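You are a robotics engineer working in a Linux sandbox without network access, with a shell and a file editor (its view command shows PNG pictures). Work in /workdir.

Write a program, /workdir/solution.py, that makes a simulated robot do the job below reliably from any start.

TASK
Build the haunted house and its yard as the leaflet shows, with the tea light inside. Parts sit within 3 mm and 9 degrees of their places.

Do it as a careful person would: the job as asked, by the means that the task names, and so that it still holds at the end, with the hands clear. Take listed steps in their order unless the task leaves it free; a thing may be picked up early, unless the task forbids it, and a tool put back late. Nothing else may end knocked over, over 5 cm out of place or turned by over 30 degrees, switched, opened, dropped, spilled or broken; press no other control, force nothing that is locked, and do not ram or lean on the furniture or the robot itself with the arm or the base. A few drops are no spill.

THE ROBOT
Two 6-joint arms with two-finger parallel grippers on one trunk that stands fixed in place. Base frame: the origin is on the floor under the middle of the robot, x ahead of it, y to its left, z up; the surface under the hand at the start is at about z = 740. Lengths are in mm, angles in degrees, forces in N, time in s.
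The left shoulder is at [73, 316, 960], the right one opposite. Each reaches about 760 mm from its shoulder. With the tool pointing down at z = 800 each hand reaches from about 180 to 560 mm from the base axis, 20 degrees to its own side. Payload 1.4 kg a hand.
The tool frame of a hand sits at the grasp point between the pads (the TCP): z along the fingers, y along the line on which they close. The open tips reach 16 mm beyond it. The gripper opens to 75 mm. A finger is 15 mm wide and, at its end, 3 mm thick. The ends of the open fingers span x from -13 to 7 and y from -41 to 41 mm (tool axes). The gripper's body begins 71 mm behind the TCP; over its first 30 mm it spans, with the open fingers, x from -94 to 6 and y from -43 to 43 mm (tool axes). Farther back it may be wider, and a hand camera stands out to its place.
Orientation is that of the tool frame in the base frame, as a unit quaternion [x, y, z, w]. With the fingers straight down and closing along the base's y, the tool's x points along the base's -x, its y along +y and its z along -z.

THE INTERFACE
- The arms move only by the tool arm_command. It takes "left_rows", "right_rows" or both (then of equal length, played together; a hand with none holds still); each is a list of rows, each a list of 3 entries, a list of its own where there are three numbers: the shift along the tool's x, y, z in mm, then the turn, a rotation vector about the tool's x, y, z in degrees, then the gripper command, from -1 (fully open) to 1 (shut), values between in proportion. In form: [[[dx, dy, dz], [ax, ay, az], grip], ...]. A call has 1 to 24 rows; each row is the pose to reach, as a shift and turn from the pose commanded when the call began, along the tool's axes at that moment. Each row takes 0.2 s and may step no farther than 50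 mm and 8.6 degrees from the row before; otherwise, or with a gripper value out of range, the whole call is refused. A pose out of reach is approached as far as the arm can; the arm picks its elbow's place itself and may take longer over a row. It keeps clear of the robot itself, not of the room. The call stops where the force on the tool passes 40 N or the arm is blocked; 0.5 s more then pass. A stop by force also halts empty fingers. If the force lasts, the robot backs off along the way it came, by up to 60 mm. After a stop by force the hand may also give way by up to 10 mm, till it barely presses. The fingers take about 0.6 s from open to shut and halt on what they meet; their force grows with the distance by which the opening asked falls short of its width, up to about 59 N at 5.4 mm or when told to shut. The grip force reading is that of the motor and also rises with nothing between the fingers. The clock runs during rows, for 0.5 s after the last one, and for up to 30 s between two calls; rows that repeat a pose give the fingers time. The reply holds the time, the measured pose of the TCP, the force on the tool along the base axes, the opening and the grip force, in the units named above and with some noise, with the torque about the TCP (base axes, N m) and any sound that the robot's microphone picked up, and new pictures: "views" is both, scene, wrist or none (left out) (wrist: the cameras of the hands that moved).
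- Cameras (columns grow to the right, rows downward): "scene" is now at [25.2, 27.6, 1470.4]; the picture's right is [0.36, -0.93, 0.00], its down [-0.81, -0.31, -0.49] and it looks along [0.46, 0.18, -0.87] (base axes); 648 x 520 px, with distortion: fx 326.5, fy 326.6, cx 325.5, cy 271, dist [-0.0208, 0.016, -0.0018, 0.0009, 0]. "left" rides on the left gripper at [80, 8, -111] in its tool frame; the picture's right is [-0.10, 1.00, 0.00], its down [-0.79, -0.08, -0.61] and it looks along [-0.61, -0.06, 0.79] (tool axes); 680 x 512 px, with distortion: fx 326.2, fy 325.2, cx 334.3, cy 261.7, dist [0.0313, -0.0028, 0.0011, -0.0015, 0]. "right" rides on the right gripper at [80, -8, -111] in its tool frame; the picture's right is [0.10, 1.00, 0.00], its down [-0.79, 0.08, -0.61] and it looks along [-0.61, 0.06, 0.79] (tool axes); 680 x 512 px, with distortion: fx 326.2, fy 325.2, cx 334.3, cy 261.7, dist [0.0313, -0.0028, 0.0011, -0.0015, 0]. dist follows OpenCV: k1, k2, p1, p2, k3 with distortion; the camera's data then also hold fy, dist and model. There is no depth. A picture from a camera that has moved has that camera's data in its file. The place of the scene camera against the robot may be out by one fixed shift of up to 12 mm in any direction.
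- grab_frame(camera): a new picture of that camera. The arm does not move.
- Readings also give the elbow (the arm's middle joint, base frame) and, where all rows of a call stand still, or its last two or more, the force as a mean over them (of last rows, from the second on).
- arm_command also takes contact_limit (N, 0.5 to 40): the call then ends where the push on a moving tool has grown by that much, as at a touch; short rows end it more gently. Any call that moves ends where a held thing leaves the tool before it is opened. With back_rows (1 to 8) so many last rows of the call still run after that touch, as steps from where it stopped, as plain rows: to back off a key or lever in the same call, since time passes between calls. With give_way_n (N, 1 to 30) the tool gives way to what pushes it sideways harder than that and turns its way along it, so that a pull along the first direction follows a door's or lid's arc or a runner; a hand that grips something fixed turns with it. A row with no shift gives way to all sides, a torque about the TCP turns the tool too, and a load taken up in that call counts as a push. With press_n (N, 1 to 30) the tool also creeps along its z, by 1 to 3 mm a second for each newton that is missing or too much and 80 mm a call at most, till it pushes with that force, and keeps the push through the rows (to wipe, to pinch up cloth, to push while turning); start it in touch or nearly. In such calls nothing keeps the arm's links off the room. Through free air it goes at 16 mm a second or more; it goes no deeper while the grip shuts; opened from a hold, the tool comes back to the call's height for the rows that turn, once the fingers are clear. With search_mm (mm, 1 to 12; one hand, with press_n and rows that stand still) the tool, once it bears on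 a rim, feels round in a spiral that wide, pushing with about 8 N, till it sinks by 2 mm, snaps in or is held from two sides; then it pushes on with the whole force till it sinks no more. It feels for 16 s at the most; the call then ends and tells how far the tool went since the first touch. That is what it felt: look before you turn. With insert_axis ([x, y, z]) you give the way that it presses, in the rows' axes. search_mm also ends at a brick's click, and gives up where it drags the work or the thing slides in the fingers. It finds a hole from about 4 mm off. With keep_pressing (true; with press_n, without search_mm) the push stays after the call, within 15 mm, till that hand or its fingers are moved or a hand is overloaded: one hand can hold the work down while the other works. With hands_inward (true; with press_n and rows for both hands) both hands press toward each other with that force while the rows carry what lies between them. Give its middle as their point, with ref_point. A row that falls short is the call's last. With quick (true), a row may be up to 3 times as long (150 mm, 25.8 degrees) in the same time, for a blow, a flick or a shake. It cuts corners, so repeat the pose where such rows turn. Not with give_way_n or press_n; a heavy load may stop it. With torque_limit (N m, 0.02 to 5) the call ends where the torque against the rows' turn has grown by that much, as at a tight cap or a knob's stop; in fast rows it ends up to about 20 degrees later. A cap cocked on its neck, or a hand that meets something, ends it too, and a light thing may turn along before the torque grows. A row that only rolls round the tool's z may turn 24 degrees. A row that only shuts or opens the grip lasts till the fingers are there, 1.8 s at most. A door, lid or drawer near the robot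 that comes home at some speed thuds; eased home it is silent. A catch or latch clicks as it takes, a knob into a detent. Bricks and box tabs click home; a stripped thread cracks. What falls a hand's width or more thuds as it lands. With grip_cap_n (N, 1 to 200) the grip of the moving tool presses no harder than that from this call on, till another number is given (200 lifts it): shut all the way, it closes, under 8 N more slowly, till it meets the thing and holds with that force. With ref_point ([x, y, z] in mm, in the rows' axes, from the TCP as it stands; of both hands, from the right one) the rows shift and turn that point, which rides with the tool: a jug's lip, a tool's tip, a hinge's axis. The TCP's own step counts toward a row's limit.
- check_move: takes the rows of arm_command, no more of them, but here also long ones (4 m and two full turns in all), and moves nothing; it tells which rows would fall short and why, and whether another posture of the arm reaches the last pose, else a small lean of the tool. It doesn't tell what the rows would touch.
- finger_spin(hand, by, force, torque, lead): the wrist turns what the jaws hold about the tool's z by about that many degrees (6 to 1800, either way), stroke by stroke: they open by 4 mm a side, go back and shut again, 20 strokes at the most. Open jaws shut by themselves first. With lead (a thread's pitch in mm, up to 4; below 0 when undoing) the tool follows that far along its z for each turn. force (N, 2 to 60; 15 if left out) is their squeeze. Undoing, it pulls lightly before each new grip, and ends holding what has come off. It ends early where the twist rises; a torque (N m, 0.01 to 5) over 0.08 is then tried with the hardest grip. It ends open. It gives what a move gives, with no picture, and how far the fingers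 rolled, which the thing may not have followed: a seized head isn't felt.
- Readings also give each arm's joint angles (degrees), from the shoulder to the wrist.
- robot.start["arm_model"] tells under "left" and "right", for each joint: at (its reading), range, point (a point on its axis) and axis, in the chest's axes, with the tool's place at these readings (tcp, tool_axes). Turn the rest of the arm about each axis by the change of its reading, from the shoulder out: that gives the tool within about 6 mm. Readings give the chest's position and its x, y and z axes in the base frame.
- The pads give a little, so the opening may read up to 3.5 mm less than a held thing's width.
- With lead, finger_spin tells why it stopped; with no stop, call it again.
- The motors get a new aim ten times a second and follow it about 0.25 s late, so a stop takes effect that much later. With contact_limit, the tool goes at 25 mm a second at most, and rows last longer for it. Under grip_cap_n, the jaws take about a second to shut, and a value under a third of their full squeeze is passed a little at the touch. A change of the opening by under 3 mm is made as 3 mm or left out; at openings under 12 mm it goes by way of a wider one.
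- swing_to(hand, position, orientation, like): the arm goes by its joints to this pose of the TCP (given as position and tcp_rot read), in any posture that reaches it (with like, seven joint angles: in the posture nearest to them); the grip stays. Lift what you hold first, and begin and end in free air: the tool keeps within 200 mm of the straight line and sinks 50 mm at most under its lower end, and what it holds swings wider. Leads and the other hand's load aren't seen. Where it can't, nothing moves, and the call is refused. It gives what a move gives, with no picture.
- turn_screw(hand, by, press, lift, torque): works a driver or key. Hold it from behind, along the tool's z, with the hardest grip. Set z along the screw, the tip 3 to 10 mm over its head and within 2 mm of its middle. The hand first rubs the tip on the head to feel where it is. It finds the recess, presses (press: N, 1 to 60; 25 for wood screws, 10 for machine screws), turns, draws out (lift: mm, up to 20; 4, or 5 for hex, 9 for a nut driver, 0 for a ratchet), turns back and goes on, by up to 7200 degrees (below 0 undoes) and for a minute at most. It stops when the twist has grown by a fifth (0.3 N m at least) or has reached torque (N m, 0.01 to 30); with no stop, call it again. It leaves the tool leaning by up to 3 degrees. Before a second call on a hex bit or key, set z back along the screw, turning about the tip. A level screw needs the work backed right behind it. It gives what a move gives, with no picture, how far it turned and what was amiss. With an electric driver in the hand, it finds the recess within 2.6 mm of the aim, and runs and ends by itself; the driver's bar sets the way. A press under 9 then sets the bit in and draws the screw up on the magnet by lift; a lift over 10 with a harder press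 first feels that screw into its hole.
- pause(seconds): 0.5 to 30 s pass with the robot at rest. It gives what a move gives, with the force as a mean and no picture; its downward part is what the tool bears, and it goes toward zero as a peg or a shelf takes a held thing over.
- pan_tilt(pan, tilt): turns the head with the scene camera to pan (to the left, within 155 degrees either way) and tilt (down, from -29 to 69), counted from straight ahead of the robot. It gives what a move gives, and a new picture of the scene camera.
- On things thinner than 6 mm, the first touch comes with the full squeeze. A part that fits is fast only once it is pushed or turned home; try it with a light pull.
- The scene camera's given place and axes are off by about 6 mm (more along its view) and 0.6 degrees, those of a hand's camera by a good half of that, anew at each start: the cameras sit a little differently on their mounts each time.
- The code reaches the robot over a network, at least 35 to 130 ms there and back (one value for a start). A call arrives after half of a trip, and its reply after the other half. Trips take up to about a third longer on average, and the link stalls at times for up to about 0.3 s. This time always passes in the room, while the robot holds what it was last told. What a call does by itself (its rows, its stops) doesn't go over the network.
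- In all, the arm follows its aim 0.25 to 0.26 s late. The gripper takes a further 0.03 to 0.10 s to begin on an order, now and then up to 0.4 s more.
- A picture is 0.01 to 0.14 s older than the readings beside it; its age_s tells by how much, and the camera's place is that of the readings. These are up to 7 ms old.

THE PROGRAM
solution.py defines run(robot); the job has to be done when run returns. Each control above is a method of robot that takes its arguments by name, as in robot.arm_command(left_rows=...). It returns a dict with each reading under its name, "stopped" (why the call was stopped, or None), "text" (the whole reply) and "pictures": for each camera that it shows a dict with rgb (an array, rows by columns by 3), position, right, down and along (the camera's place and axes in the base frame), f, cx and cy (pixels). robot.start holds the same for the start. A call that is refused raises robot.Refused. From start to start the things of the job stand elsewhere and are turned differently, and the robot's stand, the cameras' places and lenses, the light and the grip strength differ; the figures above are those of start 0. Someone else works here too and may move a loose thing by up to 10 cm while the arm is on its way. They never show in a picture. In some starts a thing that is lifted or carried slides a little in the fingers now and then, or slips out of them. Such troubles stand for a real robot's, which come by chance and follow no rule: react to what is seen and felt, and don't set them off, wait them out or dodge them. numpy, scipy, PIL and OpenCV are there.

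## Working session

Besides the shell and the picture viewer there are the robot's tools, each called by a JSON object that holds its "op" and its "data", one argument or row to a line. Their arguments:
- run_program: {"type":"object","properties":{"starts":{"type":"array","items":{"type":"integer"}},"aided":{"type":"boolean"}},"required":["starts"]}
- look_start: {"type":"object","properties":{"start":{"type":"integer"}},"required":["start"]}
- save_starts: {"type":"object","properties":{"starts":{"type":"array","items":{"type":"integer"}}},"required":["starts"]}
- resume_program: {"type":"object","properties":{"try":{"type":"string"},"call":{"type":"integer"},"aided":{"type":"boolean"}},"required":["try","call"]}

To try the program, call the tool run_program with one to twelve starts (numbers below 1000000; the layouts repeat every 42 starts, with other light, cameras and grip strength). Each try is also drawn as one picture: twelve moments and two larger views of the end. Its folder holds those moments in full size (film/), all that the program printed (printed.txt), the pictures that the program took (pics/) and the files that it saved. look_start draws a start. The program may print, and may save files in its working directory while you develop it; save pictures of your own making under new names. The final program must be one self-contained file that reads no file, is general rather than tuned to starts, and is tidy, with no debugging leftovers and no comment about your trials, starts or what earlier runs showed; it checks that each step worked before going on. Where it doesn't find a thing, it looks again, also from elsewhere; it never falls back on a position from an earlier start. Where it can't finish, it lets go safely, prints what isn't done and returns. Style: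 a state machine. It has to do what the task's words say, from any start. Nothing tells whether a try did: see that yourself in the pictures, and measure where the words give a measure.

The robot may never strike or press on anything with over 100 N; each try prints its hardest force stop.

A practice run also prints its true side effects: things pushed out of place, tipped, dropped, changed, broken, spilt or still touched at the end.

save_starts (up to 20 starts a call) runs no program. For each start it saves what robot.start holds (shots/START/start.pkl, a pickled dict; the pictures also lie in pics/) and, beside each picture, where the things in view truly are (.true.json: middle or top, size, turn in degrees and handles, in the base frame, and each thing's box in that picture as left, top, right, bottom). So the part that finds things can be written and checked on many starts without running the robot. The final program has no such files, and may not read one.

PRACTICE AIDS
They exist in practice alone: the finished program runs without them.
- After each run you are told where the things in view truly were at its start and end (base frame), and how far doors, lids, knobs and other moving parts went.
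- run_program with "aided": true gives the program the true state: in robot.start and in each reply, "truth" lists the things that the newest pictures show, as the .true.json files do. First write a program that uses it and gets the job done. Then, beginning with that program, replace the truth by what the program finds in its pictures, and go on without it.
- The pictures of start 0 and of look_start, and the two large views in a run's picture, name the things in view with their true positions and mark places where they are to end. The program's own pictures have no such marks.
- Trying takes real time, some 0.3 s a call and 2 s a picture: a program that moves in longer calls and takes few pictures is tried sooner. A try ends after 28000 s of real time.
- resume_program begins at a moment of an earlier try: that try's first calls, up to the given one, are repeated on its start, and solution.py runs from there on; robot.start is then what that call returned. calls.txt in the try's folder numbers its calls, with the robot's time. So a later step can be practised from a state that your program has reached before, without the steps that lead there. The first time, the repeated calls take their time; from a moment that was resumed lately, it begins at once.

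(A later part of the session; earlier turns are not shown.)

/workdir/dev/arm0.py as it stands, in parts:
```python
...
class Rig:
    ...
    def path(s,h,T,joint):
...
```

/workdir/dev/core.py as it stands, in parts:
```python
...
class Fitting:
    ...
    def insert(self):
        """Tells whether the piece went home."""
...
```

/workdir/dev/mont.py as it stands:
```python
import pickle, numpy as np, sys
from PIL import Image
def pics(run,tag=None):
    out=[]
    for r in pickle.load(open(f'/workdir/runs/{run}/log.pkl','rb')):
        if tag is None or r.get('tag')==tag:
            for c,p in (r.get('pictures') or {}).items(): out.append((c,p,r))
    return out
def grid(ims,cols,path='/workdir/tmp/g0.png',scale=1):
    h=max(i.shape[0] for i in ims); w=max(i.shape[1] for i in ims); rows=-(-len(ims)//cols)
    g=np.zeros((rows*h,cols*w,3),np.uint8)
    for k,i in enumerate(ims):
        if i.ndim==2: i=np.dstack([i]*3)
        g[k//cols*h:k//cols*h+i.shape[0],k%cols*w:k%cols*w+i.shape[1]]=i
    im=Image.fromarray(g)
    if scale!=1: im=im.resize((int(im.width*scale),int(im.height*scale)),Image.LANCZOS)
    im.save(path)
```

```bash
cd /workdir; sed -n 1158,1320p solution.py
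```

```text
class Eyes:
    def __init__(self, robot, belief, rng):
        self.robot, self.belief, self.rng = robot, belief, rng
        self.lenses = {camera: Lens(data) for camera, data in robot.start["pictures"].items()}

    def take(self, camera):
        return Picture(camera, self.robot.grab_frame(camera=camera)["pictures"][camera])

    def match(self, picture, edges, relation, least_share, floor=None):
        """Fit edges to a picture; None if they are not in view."""
        T, H, prior = self.belief.predict(relation)
        if len(edges) < 12 or edges.in_picture(picture, T)[2].sum() < 8:
            return None
        fit = fine_fit(picture, edges, T, prior, coarse_fit(picture, edges, T, prior, self.rng))
        fit.found, fit.lesson = fit.share > least_share and fit.surprise < 60, (relation, H, prior)
        if floor is not None:
            gained = inv(fit.covariance) - inv(prior)
            fit.covariance = inv(inv(prior) + gained @ inv(np.eye(6) + np.diag(np.square(floor)) @ gained))
        return fit

    def accept(self, fit):
        if fit:
            self.belief.learn(*fit.lesson, fit.pose, fit.covariance)
        return fit

    def fingers(self, picture):
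        hand = picture.camera
        return self.accept(self.match(picture, finger_edges(self.belief.arms[hand].opening),
                                      lambda x: inv(self.belief.mount(hand, x)), 0.5))

    def thing(self, picture, name, without=None, least_share=0.5):
        """Fit a thing, with the pieces that stand in it, where it is believed to be."""
        belief, room = self.belief, Room(self.belief)
        view = belief.camera(picture)
        names = [name] + [child for child in belief.children(name) if child != without]
        edges = Edges.join([room.edges_seen(part, view, picture.camera, picture).moved(
            inv(room.poses[name]) @ room.poses[part]) for part in names])
        fit = self.match(picture, edges, lambda x: inv(belief.camera(picture, x)) @ belief.pose(name, x),
                         least_share, [0.4] * 3 + [0.15] * 3 if len(names) > 1 else None)
        if fit and name in LOOSE:
            fit.found = all(gap(view @ fit.pose, room.poses[other])[0] > 30 for other in LOOSE if other != name)
        return fit

    def find(self, picture, name, moves=None, frame=np.eye(4), without=None):
        """Learn where a thing is. If it fits poorly, it is also sought as far round as it may have moved."""
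        fit = self.thing(picture, name, without)
        if fit is not None and moves is not None and (fit.share < 0.75 or fit.surprise > 25):
            before = self.belief.P.copy()
            self.belief.loosen(name, moves, frame)
            wider = self.thing(picture, name, without)
            holder, least = self.belief.things[name].parent, 0.68
            if wider and holder in SIDE and not Room(self.belief).pinches(holder, name, self.belief.camera(picture) @ wider.pose):
                least = 1.0
            elif wider and holder in SIDE and np.greater(gap(fit.pose, wider.pose), (14, 12)).any():
                least = max(0.82, fit.share + 0.4)
            sure = wider and (name in BOARDS or wider.share > least and wider.amount > 25)
            if sure and wider.share > fit.share + (0.1 if fit.surprise < 25 else -0.03):
                return self.accept(wider)
            self.belief.P = before
        return self.accept(fit)

    def find_standing(self, picture, name):
        """Learn where a plate is in its slot, in which it may have tipped to either side."""
        belief, fit = self.belief, self.thing(picture, name)
        if fit is not None and fit.share < 0.75:
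            best, bar = (belief.x.copy(), belief.P.copy()), fit.share + 0.1
            for lean, doubt, play in ((0, 2.5, 0.4), (0, 0.8, 0.9), (2.3, 0.8, 0.9), (-2.3, 0.8, 0.9)):
                belief.restart(name, [0.7, play, 0.2, doubt, 0.3, play])
                belief.x[belief.blocks[name][3]] = lean
                other = self.thing(picture, name)
                if other and other.share > bar and other.surprise < 30:
                    fit, best, bar = other, (belief.x.copy(), belief.P.copy()), other.share
            belief.x, belief.P = best
        return self.accept(fit)

    def likely_poses(self, picture, name, area, level, yaws, count, apart):
        """The upright poses within an area that fit a picture best, judged coarsely."""
        belief = self.belief
        view, middle = belief.camera(picture), np.mean(area, 0)
        parts = [(name, np.eye(4))] + [(child, belief.local(child)) for child in belief.children(name)]
        blur = 8 if kind_of(name) in ("base", "rack") else 4
        step = 0.65 * blur * norm(view[:3, 3] - (*middle, level)) / picture.focal[0]
        spots = np.array([shift(x, y, level) for x in np.arange(area[0][0], area[1][0], step)
                          for y in np.arange(area[0][1], area[1][1], step)])
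        poses, scores = [], []
        for yaw in yaws:
            eye = inv(flat(*middle, level, yaw)) @ view
            edges = Edges.join([facing_edges(SHAPES[kind_of(part)], (inv(local) @ eye)[:3, 3]).moved(local)
                                for part, local in parts])
            poses.append(spots @ turn(2, yaw))
            scores.append(edge_scores(picture, edges, inv(view) @ poses[-1], blur, 20 * blur))
        poses, scores, best = np.concatenate(poses), np.concatenate(scores), []
        for _ in range(count):
            best.append(poses[scores.argmax()])
            scores[norm(poses[:, :2, 3] - best[-1][:2, 3]) < apart] = -9
        return best

    def choose(self, picture, name, poses, spread, least_share=0.5, trust=lambda pose: 1.0):
        """Put a thing at the one of several poses where it fits the picture best; gives that fit."""
        belief, rated = self.belief, []
        before = belief.things[name].parent, belief.local(name), spread
        for pose in poses:
            belief.put(name, None, pose, spread)
            fit = self.thing(picture, name, least_share=least_share)
            if fit:
                rated.append((fit.share**2 * min(fit.amount, 30) * trust(belief.camera(picture) @ fit.pose), fit, pose))
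        if not rated:
            belief.put(name, *before)
            return None
        _, fit, pose = max(rated, key=lambda entry: entry[0])
        belief.put(name, None, pose, np.multiply(spread, (10, 10, 1, 1, 1, 5)))
        fit.lesson = (fit.lesson[0], *belief.predict(fit.lesson[0])[1:])
        return self.accept(fit)

    def viewpoints(self, hand, target, distances, count=5000, elevations=(12, 90)):
        """Reachable tool poses from which the hand's camera has a point in its clear field."""
        rng, mount = self.rng, camera_mount(hand)
        rise = np.degrees(np.arcsin(rng.uniform(*np.sin(np.radians(elevations)), count)))
        views = (shift(*target) @ turn(2, rng.uniform(0, 360, count)) @ turn(0, 90 + rise)
                 @ twist(np.outer(-rng.uniform(*distances, count), np.eye(6)[2]))
                 @ turn(2, rng.uniform(0, 360, count)) @ turn(0, -rng.uniform(8, 20, count)))
        tools = views @ inv(mount)
        postures = self.belief.postures(hand, tools)
        good = slack(postures) > 7
        return tools[good], views[good], postures[good]

    def best_views(self, hand, target, names, distances, elevations=(12, 90), facing=None, alone=False):
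        """Free tool poses that show the named things, the most telling first."""
        room = Room(self.belief)
        tools, views, postures = self.viewpoints(hand, target, distances, elevations=elevations)
        effort = norm((postures - room.postures[hand]) * (1, 1, 1, 0.5, 0.5, 0.3)) / 100
        aslant = 0 if facing is None else 1 - abs(unit(views[:, :3, 3] - target) @ facing)
        order = np.argsort(0.5 * effort + 2 * aslant + self.rng.uniform(0, 1, len(tools)))
        free = []
        for batch in np.array_split(order[:600], 12):
            if len(free) < 24 and len(batch):
                free += list(batch[room.clearance(hand, tools[batch], alone=alone, rough=True) > 20])
        rated = []
        for i in free[:24]:
            room.suppose(hand, tools[i])
            gain = sum(self.gain(room, name, views[i], hand) for name in names)
            rated.append((gain - effort[i], i))
        return [tools[i] for _, i in sorted(rated, reverse=True)]

    def gain(self, room, name, view, camera):
        """How much a picture would tell about where a thing is."""
        lens, T = self.lenses[camera], inv(view) @ room.poses[name]
        edges = room.edges_seen(name, view, camera, lens)
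        if len(edges) < 12:
            return -5.0
        _, normals, weights = edges.in_picture(lens, T)
        J = np.einsum("ni,nia->na", normals, pixel_jacobian(lens, edges, T))
        J *= np.maximum(self.belief.spread(name), [0.3] * 3 + [0.1] * 3)
        return np.linalg.slogdet(np.eye(6) + (J.T * weights) @ J / (0.35 + weights.sum() / 300))[1] / 2


# --------------------------------------------------------------------------
# Moving the arms
# --------------------------------------------------------------------------

STICTION = np.array([0.09, 0.42, 0.22, 0.2, 0.1, 0.3])  # how far each joint trails its command while it moves
STIFFNESS = np.array([80, 80, 80, 12, 10, 10]) * 1000 * math.pi / 180  # N mm per degree
```

```bash
cd /workdir; sed -n 1830,2062p solution.py
```

```text
LOOSE_IN_PLACE = np.array([1.5, 1.5, 2.5, 3, 2.5, 2])
BOARD_MOVES, LOOSE_MOVES = [8, 8, 0, 0, 0, 4], [6, 6, 2, 3, 3, 7]


@dataclass
class Search:
    """How a thing is sought in a picture from afar."""
    side: tuple  # the range of y where it is sought first
    yaws: range
    candidates: int
    spread: list
    alike: tuple = (np.eye(4),)  # poses in which it looks much the same


RACK_YAWS, ROOF_ALIKE = range(-114, -65, 6), (np.eye(4), flat(9, 0, 0, 180))
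SEARCHES = {
    "base": Search((-200, 300), range(0, 360, 8), 2, [8, 8, 0.1, 0.05, 0.05, 4], tuple(turn(2, [0, 90, 180, 270]))),
    "left rack": Search((100, 560), RACK_YAWS, 3, [8, 8, 0.1, 0.05, 0.05, 4]),
    "right rack": Search((-480, 0), RACK_YAWS, 3, [8, 8, 0.1, 0.05, 0.05, 4]),
    "left roof board": Search((-480, 100), range(0, 180, 12), 4, [5, 5, 3, 4, 4, 7], ROOF_ALIKE),
    "right roof board": Search((-480, 100), range(0, 180, 12), 4, [5, 5, 3, 4, 4, 7], ROOF_ALIKE),
    "tea light": Search((-520, 100), range(1), 6, [4, 4, 5, 6, 6, 0]),
}


class Missing(Trouble):
    """A thing is not where it was."""

    def __init__(self, name):
        super().__init__(f"the {name} is not where it was")
        self.name = name


class Finder:
    def __init__(self, robot, belief, arms, eyes):
        self.robot, self.belief, self.arms, self.eyes = robot, belief, arms, eyes
        for name in SEARCHES:
            belief.put(name, None, NOWHERE, [0] * 6)
        for name, spot in STOCK.items():
            belief.put(name, spot.board, spot.place, IN_SLOT)
        belief.keep_out = [(np.eye(4), np.array([(200, -900, 0), (1200, 900, 885.0)]))]
        self.behind, self.front = None, None
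        self.misses = {name: [] for name in SEARCHES}  # where close looks have lately failed to show a thing

    def search(self, picture, name, widely):
        """Seek a thing in one picture: near where it last was, or else on its side of the table."""
        def trust(pose):
            return 0.65 ** sum(norm(miss - pose[:2, 3]) < 35 for miss in misses)

        search, last, misses = SEARCHES[name], self.belief.pose(name), self.misses[name]
        area, yaws = np.c_[TABLE[:, 0], search.side], search.yaws
        if widely or len(misses) % 3 == 2:
            area, yaws = TABLE, range(0, 360, yaws.step) if len(yaws) > 1 else yaws
        elif last[2, 3] > 0:
            area = last[:2, 3] + [[-130], [130]]
            yaws = heading(last) + np.arange(-42, 43, 6) if name in RACKS else yaws
        if name in LOOSE:  # not among the drawings on the leaflet, which stands behind the boards
            farthest = max(TABLE[:, 0].mean(), *(self.belief.pose(board)[0, 3] for board in BOARDS))
            area = np.minimum(area, (farthest + 125, np.inf))
        poses = self.eyes.likely_poses(picture, name, area, TOP - 4 * (name == "tea light"), yaws,
                                       search.candidates + len(misses), 40)
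        others = np.array([self.belief.pose(other)[:3, 3] for other in LOOSE if other != name])
        poses = [pose @ alike for pose in poses for alike in search.alike
                 if name in BOARDS or norm(others - pose[:3, 3]).min() > 45]
        return self.eyes.choose(picture, name, poses, search.spread, trust=trust)

    def overviews(self):
        """Pictures of the whole table: from the head with the arms out of its way, then from elsewhere."""
        self.arms.park_both()
        yield self.eyes.take("scene")
        for pan in (0, -25, 25):
            yield Picture("scene", self.robot.pan_tilt(pan=pan, tilt=58)["pictures"]["scene"])
        for hand in SIDE:
            self.arms.park(hand, np.array([15, 0, 80, 80, 90, 0.0]))
            yield self.eyes.take(hand)
            self.arms.park(hand)

    def survey(self, names):
        """Find things from afar; gives those that were not found."""
        for attempt, picture in enumerate(self.overviews()):
            for name in (name for name in BOARDS if name not in names):
                self.eyes.find(picture, name, BOARD_MOVES)
            names = [name for name in names if not self.search(picture, name, attempt > 0)]
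            if not names:
                break
        if not set(names) & set(BOARDS):
            self.fence_in()
        return names

    def fence_in(self):
        """Keep the arms high wherever other things may stand: behind the boards and beside the kit."""
        corners = {name: footprint(name, self.belief.pose(name)) for name in SEARCHES if self.belief.pose(name)[2, 3] > 0}
        if self.behind is None:
            x = np.mean([self.belief.pose(rack)[0, 3] for rack in RACKS])
            self.front = min(corners[rack][:, 0].min() for rack in RACKS)
            foot = max(x + 185, corners["base"][:, 0].max() + 35)
            self.behind = [(self.belief.pose("left rack"), np.array([(-200, 170, -50), (170, 500, 115.0)])),
                           (shift(foot, 0, TABLE_Z) @ turn(1, 25), np.array([(0, -1200, 0), (600, 1200, 330.0)]))]
        across = np.concatenate(list(corners.values()))[:, 1]
        self.belief.keep_out = self.behind + [(np.eye(4), np.array([(200, low, 0), (1200, high, 860.0)])) for low, high in (
            (across.max() + 120, 1200), (-1200, across.min() - 120))]

    def view(self, hand, views):
        """Take a picture from the first of some tool poses that the hand can get to."""
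        for tool in views[:5]:
            try:
                self.arms.go(hand, tool)
                return self.eyes.take(hand)
            except NoRoute:
                continue
        return None

    def boards_in(self, picture, without=None):
        return {name: self.eyes.find(picture, name, BOARD_MOVES, without=without) for name in BOARDS}

    def calibrate(self, hand, wanted=4):
        """Learn an arm's errors from pictures of its fingers and of the base in unlike postures."""
        used, good = [self.belief.arms[hand].joints], 0
        for _ in range(wanted + 3):
            tools, _, postures = self.eyes.viewpoints(hand, self.belief.pose("base")[:3, 3], (250, 340), elevations=(42, 90))
            unlike = np.min([norm((postures - q) * (0.5, 1, 1, 1, 1, 0.5)) for q in used], 0)
            tools = tools[np.argsort(abs(unlike - 60) + norm(postures - used[-1]) / 8)[:100]]
            picture = self.view(hand, tools[Room(self.belief).clearance(hand, tools, alone=True, rough=True) > 27])
            if picture is None:
                continue
            used.append(self.belief.arms[hand].joints)
            if good < 2:
                self.eyes.fingers(picture)
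            good += bool(self.boards_in(picture)["base"])
            if good == wanted:
                return
        raise Missing("base")

    def strayed(self, names):
        """Those of some loose things that the head's camera should see where they were, and does not."""
        picture, before = self.eyes.take("scene"), self.belief.P.copy()
        for name in names:
            self.belief.loosen(name, [2, 2, 1, 0, 0, 2])
        fits = {name: self.eyes.thing(picture, name) for name in names}
        self.belief.P = before
        return {name for name, fit in fits.items() if fit is not None and fit.share < 0.45}

    def close_views(self, name, count, distances=(170, 250), elevations=(45, 90)):
        """Pictures of a thing from nearby, by the nearer hand first."""
        middle = apply(self.belief.pose(name), SKINS[kind_of(name)]).mean(0)
        for hand in sorted(SIDE, key=lambda hand: -SIDE[hand] * middle[1]):
            for _ in range(count):
                picture = self.view(hand, self.eyes.best_views(hand, middle, [name], distances, elevations, alone=True))
                if picture is not None:
                    yield picture

    def examine(self, name):
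        """A close look at a loose thing, which may lie either way round, and aslant on a board's edge."""
        search, last = SEARCHES[name], self.belief.pose(name)
        level = [flat(*last[:2, 3], TOP + 0.5, heading(last)) @ alike for alike in search.alike]
        aslant = [pose @ shift(z=10) @ turn(2, way) @ turn(0, 20) @ turn(2, -way) @ shift(z=-10)
                  for pose in level for way in range(0, 360, 60)]
        lower = [shift(z=-BOARD) @ pose for pose in level]
        for picture in self.close_views(name, 2):
            self.boards_in(picture)
            spread = np.multiply(search.spread, (1, 1, 1.5, 1.2, 1.2, 1))
            fit = (self.eyes.choose(picture, name, level, spread, 0.75)
                   or self.eyes.choose(picture, name, level + lower + aslant, spread, 0.6))
            if fit:
                pose = self.belief.pose(name)
                support = min((TABLE_Z, TOP), key=lambda z: abs(z - pose[2, 3]))
                if tilt_of(pose) < 6 and abs(pose[2, 3] - support) < 5:
                    self.belief.put(name, None, flat(*pose[:2, 3], support, heading(pose)), np.multiply(spread, 0.3))
                    self.eyes.find(picture, name)
                self.misses[name].clear()
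                return
        self.misses[name].append(last[:2, 3])
        raise Missing(name)

    def offset(self, picture, name):
        """How far a piece is seen from the place it was put in, as distance and angle; None if the picture cannot tell."""
        belief = self.belief
        if not self.eyes.find(picture, belief.things[name].parent, BOARD_MOVES, without=name):
            return None
        before = belief.x.copy(), belief.P.copy()
        belief.loosen(name, LOOSE_IN_PLACE * (1, 1, 1, 1, 1, name != "tea light"))
        fit = self.eyes.find(picture, name)
        middle = shift(*SKINS[kind_of(name)].mean(0))
        offset, doubt = gap(belief.things[name].nominal @ middle, belief.local(name) @ middle), belief.spread(name)[2]
        belief.x, belief.P = before
        if fit:
            return offset if doubt < 1.4 else None
        return None if fit is None or fit.share > 0.35 else (math.inf, math.inf)

    def sits(self, picture, name):
        """Whether a piece is seen in the place it was put in; None if the picture cannot tell."""
        offset = self.offset(picture, name)
        return offset and bool(offset[0] < 2.9 and offset[1] < 6)

    def confirm(self, name, cameras=()):
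        """Whether a piece sits where it was put; None if no picture can tell.

        It is looked at from where the hands are and, if need be, from elsewhere.
        """
        against = 0
        for picture in itertools.chain(map(self.eyes.take, cameras), self.close_views(name, 2, (170, 300), (20, 70))):
            sits = self.sits(picture, name)
            if sits:
                self.eyes.find(picture, name)
                return True
            against += sits is not None
            if against > 2:
                break
        return False if against else None

    def displaced(self, names):
        """Those of the pieces on the base that are seen to be out of their places."""
        verdicts = {name: set() for name in names}
        for picture in self.close_views("base", 1, (230, 320), (30, 60)):
            for name in (name for name in names if True not in verdicts[name]):
                verdicts[name].add(self.sits(picture, name))
        return [name for name in names if verdicts[name] - {None} == {False} and self.confirm(name) is False]


# --------------------------------------------------------------------------
# Skills: taking hold, measuring what is held, fitting it, letting go
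# --------------------------------------------------------------------------

IN_FINGERS = np.array([0.7, 0.2, 0.7, 0.3, 0.7, 0.3])  # doubt about a held piece, in the tool's axes
SLIPS = np.array([1.0, 0, 1.0, 0, 1.5, 0])  # how it may slide there
SEATED, LAID = [0.3, 0.3, 0.15, 0.6, 0.2, 0.4], [1.5, 1.5, 0.3, 0.3, 0.3, 1.5]
NUDGED = np.array([1.0, 1.0, 0, 0, 0, 0.5])
FLEX, PAD_GIVE = [0.1, 0.15, 0.2, 0.6, 0.6, 0.5], [0.5, 0.3, 0.5, 1.0, 0.7, 0.7]  # under a push, unseen by the motors
LANDING = np.array([0, -2.0])  # where a leading edge is set down: along its joint, and across it toward the far wall
SLIP_ON_SLOPE, SUNK = 2.4, -1.5  # how far it slips downhill as it lands; how deep it is once it has hooked in
SOFT_GRIP, FULL_GRIP, MOST_STALLS = 25, 200, 8
```

```bash
cd /workdir; sed -n 2500,2762p solution.py
```

```text
MOST_TROUBLES, MOST_FITTINGS, MOST_INSPECTIONS = 8, 3, 3


class State(Enum):
    SURVEY = auto()
    CALIBRATE = auto()
    EXAMINE = auto()
    ARRANGE = auto()
    PLAN = auto()
    PICK = auto()
    CARRY = auto()
    FIT = auto()
    RELEASE = auto()
    CHECK = auto()
    RECOVER = auto()
    RETRIEVE = auto()
    INSPECT = auto()
    FINISH = auto()
    END = auto()


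class Job:
    def __init__(self, robot):
        rng = np.random.default_rng(1)
        self.robot, self.belief = robot, Belief()
        self.arms, self.eyes = Arms(robot, self.belief, rng), Eyes(robot, self.belief, rng)
        self.finder = Finder(robot, self.belief, self.arms, self.eyes)
        self.spots = STOCK | {name: LYING for name in LOOSE}
        self.planner = Planner(self.belief, self.spots)
        self.todo, self.undone = list(LEAFLET), []
        self.missing, self.unexamined, self.uncalibrated = list(SEARCHES), set(LOOSE), list(SIDE)
        self.arranged, self.inspections = False, 0
        self.troubles, self.tried = Counter(), {name: [] for name in LEAFLET}
        self.slide = self.hop = self.hand = self.fitting = self.trouble = None
        self.misfits = []  # the spots and manners in which the held piece has not gone in

    def run(self):
        state = State.SURVEY
        while state is not State.END:
            state = self.step(state)
        self.report()

    def report(self):
        if self.undone + self.todo:
            print("Not done:", ", ".join(self.undone + self.todo))
        else:
            print("The haunted house and its yard are built.")

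    def step(self, state):
        try:
            return getattr(self, state.name.lower())()
        except (Trouble, self.robot.Refused, ValueError) as trouble:
            print(f"{state.name.lower()}: {trouble}")
            self.trouble = trouble
            blamed = trouble.name if isinstance(trouble, Missing) and trouble.name in LOOSE else self.current()
            self.troubles[blamed] += 1
            if self.troubles[blamed] > MOST_TROUBLES + 4:
                return State.END if state is State.FINISH else State.FINISH
            return State.RECOVER

    def current(self):
        return self.todo[0] if self.todo else None

    def holding(self):
        return self.hand is not None and self.hand.holds()

    def give_up(self, name):
        """Leave a piece out, and with it those that rest on it."""
        if name in self.todo:
            self.todo.remove(name)
            self.undone.append(name)
        for other in (other for other, spot in LEAFLET.items() if name in spot.mates):
            self.give_up(other)

    def write_off(self, name):
        print("not found:", name)
        self.belief.put(name, None, NOWHERE, [0] * 6)
        self.give_up(name)

    def survey(self):
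        hopeless = [name for name in self.missing if name in LOOSE and self.troubles[name] >= MOST_TROUBLES]
        self.unexamined |= set(self.missing) & set(LOOSE)
        lost = self.finder.survey([name for name in self.missing if name not in hopeless])
        if set(lost) & set(BOARDS):
            print("not found:", ", ".join(lost))
            return State.FINISH
        for name in lost + hopeless:
            self.write_off(name)
        self.missing = []
        return State.CALIBRATE

    def calibrate(self):
        while self.uncalibrated:
            self.finder.calibrate(self.uncalibrated[0])
            self.uncalibrated.pop(0)
        return State.EXAMINE

    def examine(self):
        """Look closely at the loose things that have been moved, or may have been."""
        lying = set(self.planner.lying())
        if lying - self.unexamined:
            self.unexamined |= self.finder.strayed(lying - self.unexamined)
        for name in sorted(self.unexamined & lying):
            self.finder.examine(name)
            self.unexamined.discard(name)
        if self.holding():
            return State.CARRY
        return State.PLAN if self.arranged else State.ARRANGE

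    def arrange(self):
        """Draw the base, or a rack, nearer where the arms could not do the rest well."""
        rest = self.todo, self.finder.front
        self.slide = self.slide or self.planner.rack_slide(*rest) or self.planner.base_slide(*rest)
        if self.slide is None:
            self.arranged = True
            return State.PLAN
        for name in self.planner.swept(self.slide):
            self.hop = self.planner.next_hop(name, self.tried[name], aside=True)
            return State.PICK
        slide, self.slide = self.slide, None
        handle = self.planner.handle(slide)
        if handle is None:
            raise NoWay(f"no way to hold the {slide.board}")
        self.hand = Hand(self.finder, handle.start.hand, handle.start.name, handle.start.grasps[handle.index])
        self.hand.take_hold(0)
        self.planner.slid[slide.board] += 1
        self.unexamined.update(Room(self.belief).lying_on(slide.board))
        self.hand.drag(slide.board, slide.goal)
        if not self.hand.sight():
            raise Missing(slide.board)
        return State.EXAMINE

    def plan(self):
        if self.troubles[self.current()] >= MOST_TROUBLES:
            self.give_up(self.current())
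        if not self.todo:
            return State.INSPECT
        if self.spots[self.current()] is LEAFLET[self.current()] and self.finder.confirm(self.current()):
            self.todo.remove(self.current())
            return State.PLAN
        self.slide = self.planner.rack_slide(self.todo, self.finder.front)
        if self.slide:
            return State.ARRANGE
        name = self.planner.in_the_way(self.current())
        self.hop = self.planner.next_hop(name or self.current(), self.tried[name or self.current()], aside=bool(name))
        return State.PICK

    def pick(self):
        start, index = self.hop.start, self.hop.index
        self.hand = Hand(self.finder, start.hand, start.name, start.grasps[index])
        self.fitting, self.misfits = None, []
        self.tried[start.name].append((start.hand, index))
        self.hand.take_hold(start.manner(index))
        place = self.belief.things[start.name].nominal
        self.hand.attach()
        if self.spots[start.name] is LEAFLET[start.name] and start.spot.joint == "lap":
            self.fitting = Fitting(self.hand, LEAFLET[start.name], place, 0)
            if self.fitting.engaged():
                return State.FIT
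        if not self.hand.draw_out(start.spot, start.spot.stroke):
            self.hand.leave(start.spot, place)
            raise Trouble(f"the {start.name} binds")
        return State.CARRY

    def carry(self):
        end, manner = self.planner.end_for(self.hop, self.misfits)
        self.fitting = Fitting(self.hand, end.spot, end.pose, manner)
        self.fitting.arrive()
        return State.FIT

    def fit(self):
        fitting = self.fitting
        for attempt in range(MOST_FITTINGS):
            fitting.measure(from_elsewhere=attempt > 1)
            if fitting.insert() or not fitting.back_out():
                return State.RELEASE
        self.misfits.append((fitting.spot, fitting.manner))
        if fitting.spot.joint != "pegs":
            self.unexamined.update(self.planner.lying())
        raise Trouble(f"the {fitting.name} does not go in")

    def release(self):
        self.spots[self.hand.name] = self.fitting.spot
        self.hand.leave(self.fitting.spot, self.fitting.pose)
        return State.CHECK

    def check(self):
        name, fitting = self.hand.name, self.fitting
        if fitting.spot.joint == "flat":
            self.unexamined.add(name)
            return State.EXAMINE
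        if not self.finder.confirm(name, [camera for camera in (fitting.watcher, fitting.side) if camera]):
            self.belief.loosen(name, LOOSE_IN_PLACE)
            raise Trouble(f"the {name} does not sit in its place")
        if fitting.spot is LEAFLET[name]:
            self.todo.remove(name)
        return State.EXAMINE

    def recover(self):
        """Get the hand free, and go on from what the trouble has left."""
        if isinstance(self.trouble, NoRoute) and self.hand is not None:
            with suppress(NoRoute):
                self.arms.park(OTHER[self.hand.side])
        if self.holding() and not self.hand.grips():
            return State.RETRIEVE
        if self.holding() and self.fitting and self.fitting.engaged():
            return State.RELEASE
        if self.holding():
            self.hand.get_clear(self.fitting.spot if self.fitting else self.hop.start.spot)
        elif self.hand is not None and self.arms.grips[self.hand.side] == 1:
            self.hand.let_go()
            self.hand.withdraw()
        if isinstance(self.trouble, NoRoute):
            self.arms.park_both()
        if isinstance(self.trouble, NoWay):
            self.arranged, self.slide = False, None
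            if self.troubles[self.current()] > 1:
                self.missing = self.planner.lying()
        if isinstance(self.trouble, Missing):
            self.missing = [name for name in SEARCHES if name == self.trouble.name or name in self.missing]
            self.arranged &= self.trouble.name != "base"
        return State.SURVEY if self.missing else State.CALIBRATE

    def retrieve(self):
        """Find a piece that has slipped from the fingers: in the joint that it was over, or else on the table."""
        name, last = self.hand.name, self.belief.pose(self.hand.name)
        self.belief.attach(name, None, LOOSE_IN_PLACE)
        self.hand.let_go()
        self.hand.withdraw()
        for station in filter(None, (self.hop.start, self.fitting)):
            spot = station.spot
            if spot.board and gap(self.belief.pose(spot.board) @ station.pose, last)[0] < spot.stroke + 30:
                self.belief.put(name, spot.board, station.pose, SEATED)
                if self.finder.confirm(name):
                    self.spots[name] = self.spots[name] if station is self.hop.start else spot
                    return State.PLAN
        self.spots[name] = LYING
        if name in LOOSE:
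            self.belief.put(name, None, flat(*last[:2, 3], TOP, 0), LOOSE_MOVES)
            self.missing.append(name)
            return State.SURVEY
        self.write_off(name)
        return State.PLAN

    def inspect(self):
        """Look over the whole work; a piece that has come out of its place is fitted anew, unless others rest on it."""
        self.inspections += 1
        built = [name for name in LEAFLET if name not in self.undone]
        for name in self.finder.displaced(built):
            covered = name == "tea light" or any(name in LEAFLET[other].mates for other in built)
            self.belief.loosen(name, LOOSE_IN_PLACE)
            (self.undone if covered or self.inspections >= MOST_INSPECTIONS else self.todo).append(name)
        return State.PLAN if self.todo else State.FINISH

    def finish(self):
        if self.holding():
            self.hand.set_down()
        self.arms.park_both()
        return State.END


def run(robot):
    Job(robot).run()
```

```bash
cd /workdir; cat runs/052_start809/pics/003_scene.json | cut -c1-600; echo; cat runs/052_start809/pics/007_left.json | cut -c1-600; echo; sed -n 600,762p solution.py; sed -n 955,1157p solution.py
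```

```text
{"position": [24.5, 1.8, 1469.7], "right": [0.0251, -0.9997, 0.0], "down": [-0.8945, -0.0224, -0.4464], "along": [0.4463, 0.0112, -0.8948], "f": 258.6, "cx": 325.5, "cy": 271.0, "fy": 258.7, "dist": [-0.0208, 0.016, -0.0018, 0.0009, 0], "model": "radial", "age_s": 0.037}

{"position": [297.5, -81.4, 1007.4], "right": [-0.0121, 0.8492, -0.5279], "down": [0.7304, 0.368, 0.5753], "along": [0.6829, -0.3786, -0.6247], "f": 326.2, "cx": 334.3, "cy": 261.7, "fy": 325.2, "dist": [0.0313, -0.0028, 0.0011, -0.0015, 0], "model": "radial", "age_s": 0.03}

    "sag": [0.1, 0.15, 0.4, 0.5],
    "wobble": [0.04, 0.04, 0.05, 0.15, 0.1, 0.12],
    "mount": [2.3, 2.0, 4.5, 0.3, 0.3, 0.3],
}
MIDDLE_POSTURE = np.array([0, 40, 70, 60, 90, 0.0])
BACKLASH, WRIST_STOP = 0.125, 87.0


@dataclass
class Thing:
    kind: str
    parent: str  # a thing, a hand or None for the room
    nominal: np.ndarray


@dataclass
class ArmState:
    reading: np.ndarray = None
    joints: np.ndarray = None
    opening: float = FULL_OPENING
    play: float = 0.0  # how far the first joint's link trails its motor


class Belief:
    def __init__(self):
        self.blocks, self.x, self.P = {}, np.zeros(0), np.zeros((0, 0))
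        self.things, self.keep_out = {}, []
        self.arms = {hand: ArmState() for hand in SIDE}
        for hand in SIDE:
            for block, spread in ARM_ERRORS.items():
                self.restart((hand, block), spread)
        self.restart(("scene", "mount"), [7, 7, 10, 0.6, 0.6, 0.6])

    def restart(self, key, spread):
        if key not in self.blocks:
            self.blocks[key] = np.arange(len(spread)) + len(self.x)
            self.x, self.P = np.pad(self.x, (0, len(spread))), np.pad(self.P, (0, len(spread)))
        at = self.blocks[key]
        self.x[at] = self.P[at] = self.P[:, at] = 0
        self.P[at, at] = np.square(spread)

    def loosen(self, name, spread, frame=np.eye(4)):
        """Allow for a small move of a thing, along and about the axes of a frame within it."""
        at = self.blocks[name]
        moves = untwist(frame @ twist(0.01 * np.diag(spread)) @ inv(frame)) * 100
        self.P[np.ix_(at, at)] += moves.T @ moves

    def spread(self, name):
        at = self.blocks[name]
        return np.sqrt(self.P[at, at])

    def put(self, name, parent, pose, spread):
        """Believe a thing to be at a pose in its parent's frame."""
        self.things[name] = Thing(kind_of(name), parent, pose)
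        self.restart(name, spread)

    def attach(self, name, parent, spread):
        self.put(name, parent, inv(self.pose(parent)) @ self.pose(name), spread)

    def children(self, parent):
        return [name for name, thing in self.things.items() if thing.parent == parent]

    def read(self, reply):
        for hand, arm in self.arms.items():
            if hand + "_position" not in reply:
                continue
            reading = shift(*reply[hand + "_position"])
            reading[:3, :3] = Rotation.from_quat(reply[hand + "_tcp_rot"]).as_matrix()
            joints = np.delete(np.array(reply[hand + "_joint angles"], float), 2)
            if arm.joints is not None:
                self._follow(hand, joints - arm.joints)
            arm.reading, arm.joints = reading, joints
            arm.opening = reply[hand + "_grip_width"]

    def _follow(self, hand, moved):
        """A moving arm takes up its backlash and forgets its last small errors."""
        arm = self.arms[hand]
        arm.play = float(np.clip(arm.play - moved[0], -BACKLASH, BACKLASH))
        kept = np.exp(-np.maximum(abs(moved) - 0.1, 0) / 3 - max(norm(moved) - 0.2, 0) / 25)
        at = self.blocks[hand, "wobble"]
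        self.x[at] *= kept
        self.P[at] *= kept[:, None]
        self.P[:, at] *= kept
        self.P[at, at] += (1 - kept**2) * np.square(ARM_ERRORS["wobble"])

    def joint_errors(self, hand, q, x, play):
        part = {block: x[..., self.blocks[hand, block]] for block in ARM_ERRORS}
        errors = part["zero"] + part["wobble"] + part["gain"] * np.radians(q - MIDDLE_POSTURE)
        errors[..., 0] += play
        errors[..., 1:5] += part["sag"] * hand_weight_torques(hand, q)
        return errors

    def stand(self, hand, x):
        shoulder = shift(*SHOULDER * (1, SIDE[hand], 1))
        return shoulder @ twist(x[..., self.blocks[hand, "stand"]]) @ inv(shoulder)

    def correction(self, hand, q, x=None, play=0.0):
        """The pose that turns a tool reading at this posture into the tool's true pose."""
        x = self.x if x is None else x
        return self.stand(hand, x) @ forward(hand, q + self.joint_errors(hand, q, x, play)) @ inv(forward(hand, q))

    def tools(self, hand, postures):
        """Where the tool truly is when the joints read so."""
        return self.stand(hand, self.x) @ forward(hand, postures + self.joint_errors(hand, postures, self.x, 0.0))

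    def postures(self, hand, tools):
        """About what the joints read when the tool is truly at these poses."""
        return backward(hand, inv(self.stand(hand, self.x)) @ tools) - self.x[self.blocks[hand, "zero"]]

    def posture(self, hand, tool):
        """Just what they read at one pose."""
        q = self.postures(hand, tool)
        return q + self.x[self.blocks[hand, "zero"]] - self.joint_errors(hand, q, self.x, self.arms[hand].play)

    def slack(self, hand, postures):
        """The slack of postures as they are read; a wrist that reads too little meets its stop sooner."""
        return np.fmin(slack(postures), WRIST_STOP - postures[..., 3] - self.x[self.blocks[hand, "zero"][3]])

    def pose(self, name, x=None):
        """True pose of a thing or a tool in the room; rows of states give an array of poses."""
        x = self.x if x is None else x
        if name is None:
            return np.eye(4)
        if name in SIDE:
            arm = self.arms[name]
            return self.correction(name, arm.joints, x, arm.play) @ arm.reading
        return self.pose(self.things[name].parent, x) @ self.local(name, x)

    def local(self, name, x=None):
        return self.things[name].nominal @ twist((self.x if x is None else x)[..., self.blocks[name]])

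    def mount(self, hand, x=None):
        return camera_mount(hand) @ twist((self.x if x is None else x)[..., self.blocks[hand, "mount"]])

    def camera(self, picture, x=None):
        x = self.x if x is None else x
        if picture.camera in SIDE:
            return self.pose(picture.camera, x) @ self.mount(picture.camera, x)
        return picture.given @ twist(x[..., self.blocks["scene", "mount"]])

    def predict(self, relation):
        """A pose that depends on the state: its value, Jacobian and covariance."""
        poses = relation(np.vstack([self.x, self.x + 1e-3 * np.eye(len(self.x))]))
        H = untwist(inv(poses[0]) @ poses[1:]).T / 1e-3
        return poses[0], H, H @ self.P @ H.T + np.diag([1e-3] * 3 + [1e-4] * 3)

    def learn(self, relation, H, prior, found, posterior):
        """Take over the pose and covariance that a measurement gave for a relation."""
        gain = self.P @ H.T @ inv(prior)
        for _ in range(3):
            self.x = self.x + gain @ untwist(inv(relation(self.x)) @ found)
        self.P = self.P - gain @ (prior - posterior) @ gain.T
        self.P = (self.P + self.P.T) / 2


# --------------------------------------------------------------------------
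# The room at one moment: what is in the way of a hand or of a camera
# --------------------------------------------------------------------------

FAR = 30.0  # clearances are not told apart beyond this
ROBOT_BOXES = np.array([[(-90, -450, 790), (170, 450, 866)], [(-70, -30, 860), (10, 50, 1600)]], float)
HOME = np.array([-8, -5, 100, 62, 90, -8.0])
PARKED = np.array([-45, -10, 100, 70, 90, 0.0])
# Seeing: the models' edges are fitted to the edges in a picture
# --------------------------------------------------------------------------


class Lens:
    def __init__(self, data):
        self.focal = np.array([data["f"], data.get("fy", data["f"])], float)
        self.centre = np.array([data["cx"], data["cy"]], float)
        self.dist = np.array(data.get("dist", np.zeros(5)), float)
        self.size = np.array(data["rgb"].shape[1::-1])

    def project(self, points):
        """Pixels of points given in the camera's frame."""
        depth = np.maximum(points[..., 2], 1.0)
        x, y = np.clip(points[..., 0] / depth, -2, 2), np.clip(points[..., 1] / depth, -2, 2)
        k1, k2, p1, p2, k3 = self.dist
        r = x * x + y * y
        radial = 1 + r * (k1 + r * (k2 + r * k3))
        return self.centre + self.focal * np.stack([x * radial + 2 * p1 * x * y + p2 * (r + 2 * x * x),
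                                                    y * radial + p1 * (r + 2 * y * y) + 2 * p2 * x * y], -1)

    def shows(self, pixels, border=5):
        return ((pixels > border) & (pixels < self.size - 1 - border)).all(-1)


class Picture(Lens):
    def __init__(self, camera, data):
        super().__init__(data)
        self.camera = camera
        u, _, v = np.linalg.svd(np.array([data["right"], data["down"], data["along"]], float).T)
        self.given = shift(*data["position"])
        self.given[:3, :3] = u @ v
        self.rgb = cv2.GaussianBlur(np.asarray(data["rgb"], np.float32), (0, 0), 0.7)
        self.light = (self.rgb.mean(2) + self.rgb.max(2)) / 2
        self._maps = {}

    def sample(self, image, pixels):
        pixels = pixels.astype(np.float32)
        return cv2.remap(image, pixels[..., 0], pixels[..., 1], cv2.INTER_CUBIC, borderMode=cv2.BORDER_REPLICATE)

    def edge_maps(self, blur):
        """Nearness to an edge: eight maps by the way it brightens, eight for colour edges of either way."""
        if not self._maps:
            level = cv2.GaussianBlur(self.light, (0, 0), 2) + 40
            dx, dy = (cv2.Sobel(np.dstack([self.light, self.rgb]), -1, *d, scale=1 / 8) / level[..., None]
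                      for d in ((1, 0), (0, 1)))
            maps = []
            for angle in np.radians(np.arange(0, 180, 45)):
                across = dx * math.cos(angle) + dy * math.sin(angle)
                clean = abs(across) - 0.8 * abs(dy * math.cos(angle) - dx * math.sin(angle))
                maps.append((clean[..., 0] * (across[..., 0] > 0), clean[..., 0] * (across[..., 0] < 0),
                             clean[..., 1:].max(2)))
            order = [m[k] for k in (0, 1, 2) for m in maps]
            self._maps[0] = [np.uint8(np.clip(m / 0.06 - 0.2, 0, 1) * 255) for m in order]
        if blur not in self._maps:
            disc = cv2.getStructuringElement(cv2.MORPH_ELLIPSE, (2 * (blur // 2) + 1,) * 2)
            near = [cv2.GaussianBlur(cv2.dilate(m, disc), (0, 0), blur / 2) for m in self._maps[0]]
            near = [cv2.addWeighted(m, 0.5, cv2.blur(m, (6 * blur + 15,) * 2), -0.3, 80) for m in near]
            self._maps[blur] = np.array(near + near[8:])
        return self._maps[blur]


@dataclass
class Edges:
    """Sample points on a model's edges, in the model's frame."""
    points: np.ndarray
    tangents: np.ndarray
    bright: np.ndarray
    known: np.ndarray
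    lengths: np.ndarray

    def __getitem__(self, keep):
        return Edges(*(values[keep] for values in vars(self).values()))

    def __len__(self):
        return len(self.points)

    @staticmethod
    def join(several):
        return Edges(*(np.concatenate(x) for x in zip(*(vars(e).values() for e in several))))

    def moved(self, T):
        R = T[:3, :3].T
        return Edges(apply(T, self.points), self.tangents @ R, self.bright @ R, self.known, self.lengths)

    def in_picture(self, lens, T):
        """Pixels, unit normals toward the brighter side, and weights by length in the picture."""
        pixels = lens.project(apply(T, self.points))
        along = (lens.project(apply(T, self.points + 0.1 * self.tangents)) - pixels) * 10
        normals = unit(along @ [[0, 1], [-1, 0]])
        side = ((lens.project(apply(T, self.points + 0.1 * self.bright)) - pixels) * normals).sum(-1)
        return pixels, normals * np.where(side < 0, -1, 1)[..., None], np.minimum(norm(along) * self.lengths / 3, 1.5)


def facing_edges(shape, eye):
    """A shape's edges that the shape itself does not hide from an eye in its frame."""
    edges = Edges.join([Edges(*prism.edges(apply(inv(prism.frame), [eye])[0])).moved(prism.frame)
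                        for prism in shape if prism.face != "hidden"])
    for prism in shape:
        back = inv(prism.frame)
        edges = edges[~prism.hides(apply(back, edges.points), apply(back, [eye])[0], -0.35)]
    return edges


def finger_edges(opening):
    """The outlines of the two fingertips as the hand's own camera sees them, in the tool's frame."""
    rows = []
    for side in (1, -1):
        for a, b, bright in (((6.5, 2.3, 13), (6.5, 5.6, -9), (0, 1, 0)), ((-5.4, 0, 12.8), (-30, 0, -20.4), (0, -1, 0)),
                             ((6.5, 0.5, 14.5), (6.5, 1.7, 14.5), (0, 0, 1))):
            a, b = (np.multiply(np.add(p, (0, opening / 2, 0)), (1, side, 1)) for p in (a, b))
            for part in np.linspace(0, 1, max(4, int(norm(b - a) / 2))):
                rows.append((a + part * (b - a), unit(b - a), np.multiply(bright, (1.0, side, 1)), True, 2.0))
    return Edges(*(np.array(x) for x in zip(*rows)))


def edge_scores(picture, edges, poses, blur, most=160):
    """How well the edges lie on the picture's, for each of an array of poses (model in camera)."""
    edges = edges[np.unique(np.linspace(0, len(edges) - 1, most).astype(int))]
    maps, scores = picture.edge_maps(blur), []
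    for some in np.array_split(poses, 1 + len(poses) // 500):
        alike = some if np.ptp(some[:, :3, :3], axis=0).max() > 0.4 else some[:1]
        _, normals, weights = edges.in_picture(picture, alike)
        bins = np.int32(np.round(np.arctan2(normals[..., 1], normals[..., 0]) / (math.pi / 4))) % 8 + 8 * ~edges.known
        pixels = picture.project(apply(some, edges.points))
        index = np.int32(np.clip(pixels, 0, picture.size - 1) + 0.49)
        found = (maps[bins, index[..., 1], index[..., 0]] - 80.0) / 127 * picture.shows(pixels, 1)
        scores.append((found * weights).sum(1) / (weights.sum(1) + 1e-9))
    return np.concatenate(scores)


def pixel_jacobian(picture, edges, T):
    """Pixels per unit of a twist of the model, shaped (point, 2, 6)."""
    moved = picture.project(apply(T @ twist(np.vstack([np.zeros(6), 0.01 * np.eye(6)])), edges.points))
    return np.moveaxis(moved[1:] - moved[0], 0, -1) / 0.01


def coarse_fit(picture, edges, T, prior, rng):
    """The twist, within the prior's spread, that brings the edges near the picture's."""
    J = pixel_jacobian(picture, edges, T)
    doubt = math.sqrt(np.einsum("nia,ab,nib->n", J, prior, J).mean())
    best, spread, unlikely = np.zeros(6), 1.7 * prior, inv(prior)
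    for blur in (b for b in (8, 4, 2, 2) if doubt > 0.55 * b):
        tries = rng.multivariate_normal(best, spread, int(np.clip(25 * doubt**2, 500, 5000)), method="eigh")
        tries[0] = best
        scores = edge_scores(picture, edges, T @ twist(tries), blur)
        scores -= 0.003 * np.einsum("na,ab,nb->n", tries, unlikely, tries)
        best = tries[np.argmax(scores)]
        spread = inv(unlikely + np.einsum("nia,nib->ab", J, J) / len(edges) / (0.45 * blur)**2)
        doubt = min(doubt, 2.0 * blur)
    return best


@dataclass
class Fit:
    pose: np.ndarray  # model in camera
    covariance: np.ndarray
    share: float  # of the expected edges that were found
    amount: float  # of edge that was found
    surprise: float  # squared distance from what was expected, in standard deviations
    found: bool = False
    lesson: tuple = ()  # what the belief needs to learn from it

    def __bool__(self):
        return bool(self.found)


def edge_offsets(picture, edges, pixels, normals, reach):
    """For each sample the places of the two clearest edges along its normal, and their clearness."""
    steps = np.arange(-reach - 1, reach + 1.01, 0.5)
    probes = pixels[:, None] + steps[:, None] * normals[:, None]
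    light, colour = picture.sample(picture.light, probes), picture.sample(picture.rgb, probes)
    slope = np.where(edges.known[:, None], light[:, 2:] - light[:, :-2], norm(colour[:, 2:] - colour[:, :-2]) / 1.5)
    clear = slope / (light.mean(1, keepdims=True) + 40)
    before, here, after = slope[:, :-2], slope[:, 1:-1], slope[:, 2:]
    peaks = np.where((here >= before) & (here > after), clear[:, 1:-1], 0)
    places = steps[2:-2] + 0.25 * (before - after) / np.minimum(before - 2 * here + after, -1e-6)
    order = np.argsort(-peaks, 1)[:, :2]
    peaks = np.take_along_axis(peaks, order, 1)
    peaks[:, 1] *= peaks[:, 1] > 0.35 * peaks[:, 0]
    return np.take_along_axis(places, order, 1), np.clip(peaks / 0.04 - 0.7, 0, 1) * picture.shows(pixels, 3)[:, None]


def fine_fit(picture, edges, T, prior, start):
    """Robust least squares of the edge distances, from the twist `start` on."""
    d, unlikely = start.copy(), inv(prior)
    for reach, width in ((4, 1.5), (3, 0.8), (2.5, 0.6)):
        pixels, normals, weights = edges.in_picture(picture, T @ twist(d))
        J = np.einsum("ni,nia->na", normals, pixel_jacobian(picture, edges, T @ twist(d)))
        places, clear = edge_offsets(picture, edges, pixels, normals, reach)
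        step = np.zeros(6)
        for _ in range(6):
            misses = places - (J @ step)[:, None]
            belief = clear / (1 + (misses / width)**2)**1.5
            pick = np.arange(len(edges)), belief.argmax(1)
            w = weights * belief[pick] / (0.35 + weights.sum() / 300)
            information = (J.T * w) @ J
            step = np.linalg.solve(information + unlikely, (J.T * w) @ places[pick] - unlikely @ d)
        d = untwist(twist(d) @ twist(step))
    amount = (weights * clear[pick] * (abs(misses[pick]) < 1.2)).sum()
    return Fit(T @ twist(d), inv(information + unlikely), amount / weights.sum(), amount, d @ unlikely @ d)
```

{"op": "save_starts", "data": {
  "starts": [809]
}}

```text
shots/809: start.pkl, pics/000_scene.true.json, pics/000_right.true.json, pics/000_left.true.json
```

```bash
cd /workdir; cat > tmp/m.py <<'E'
import sys; sys.path.insert(0,'/workdir/dev')
from mont import *
d='/workdir/runs/052_start809/pics/'
ims=[np.array(Image.open(d+n+'.png').convert('RGB')) for n in ['003_scene','004_scene','007_left','009_left','012_left','014_left']]
grid(ims,3,scale=0.9)
E
python tmp/m.py
```

```text
(no output)
```

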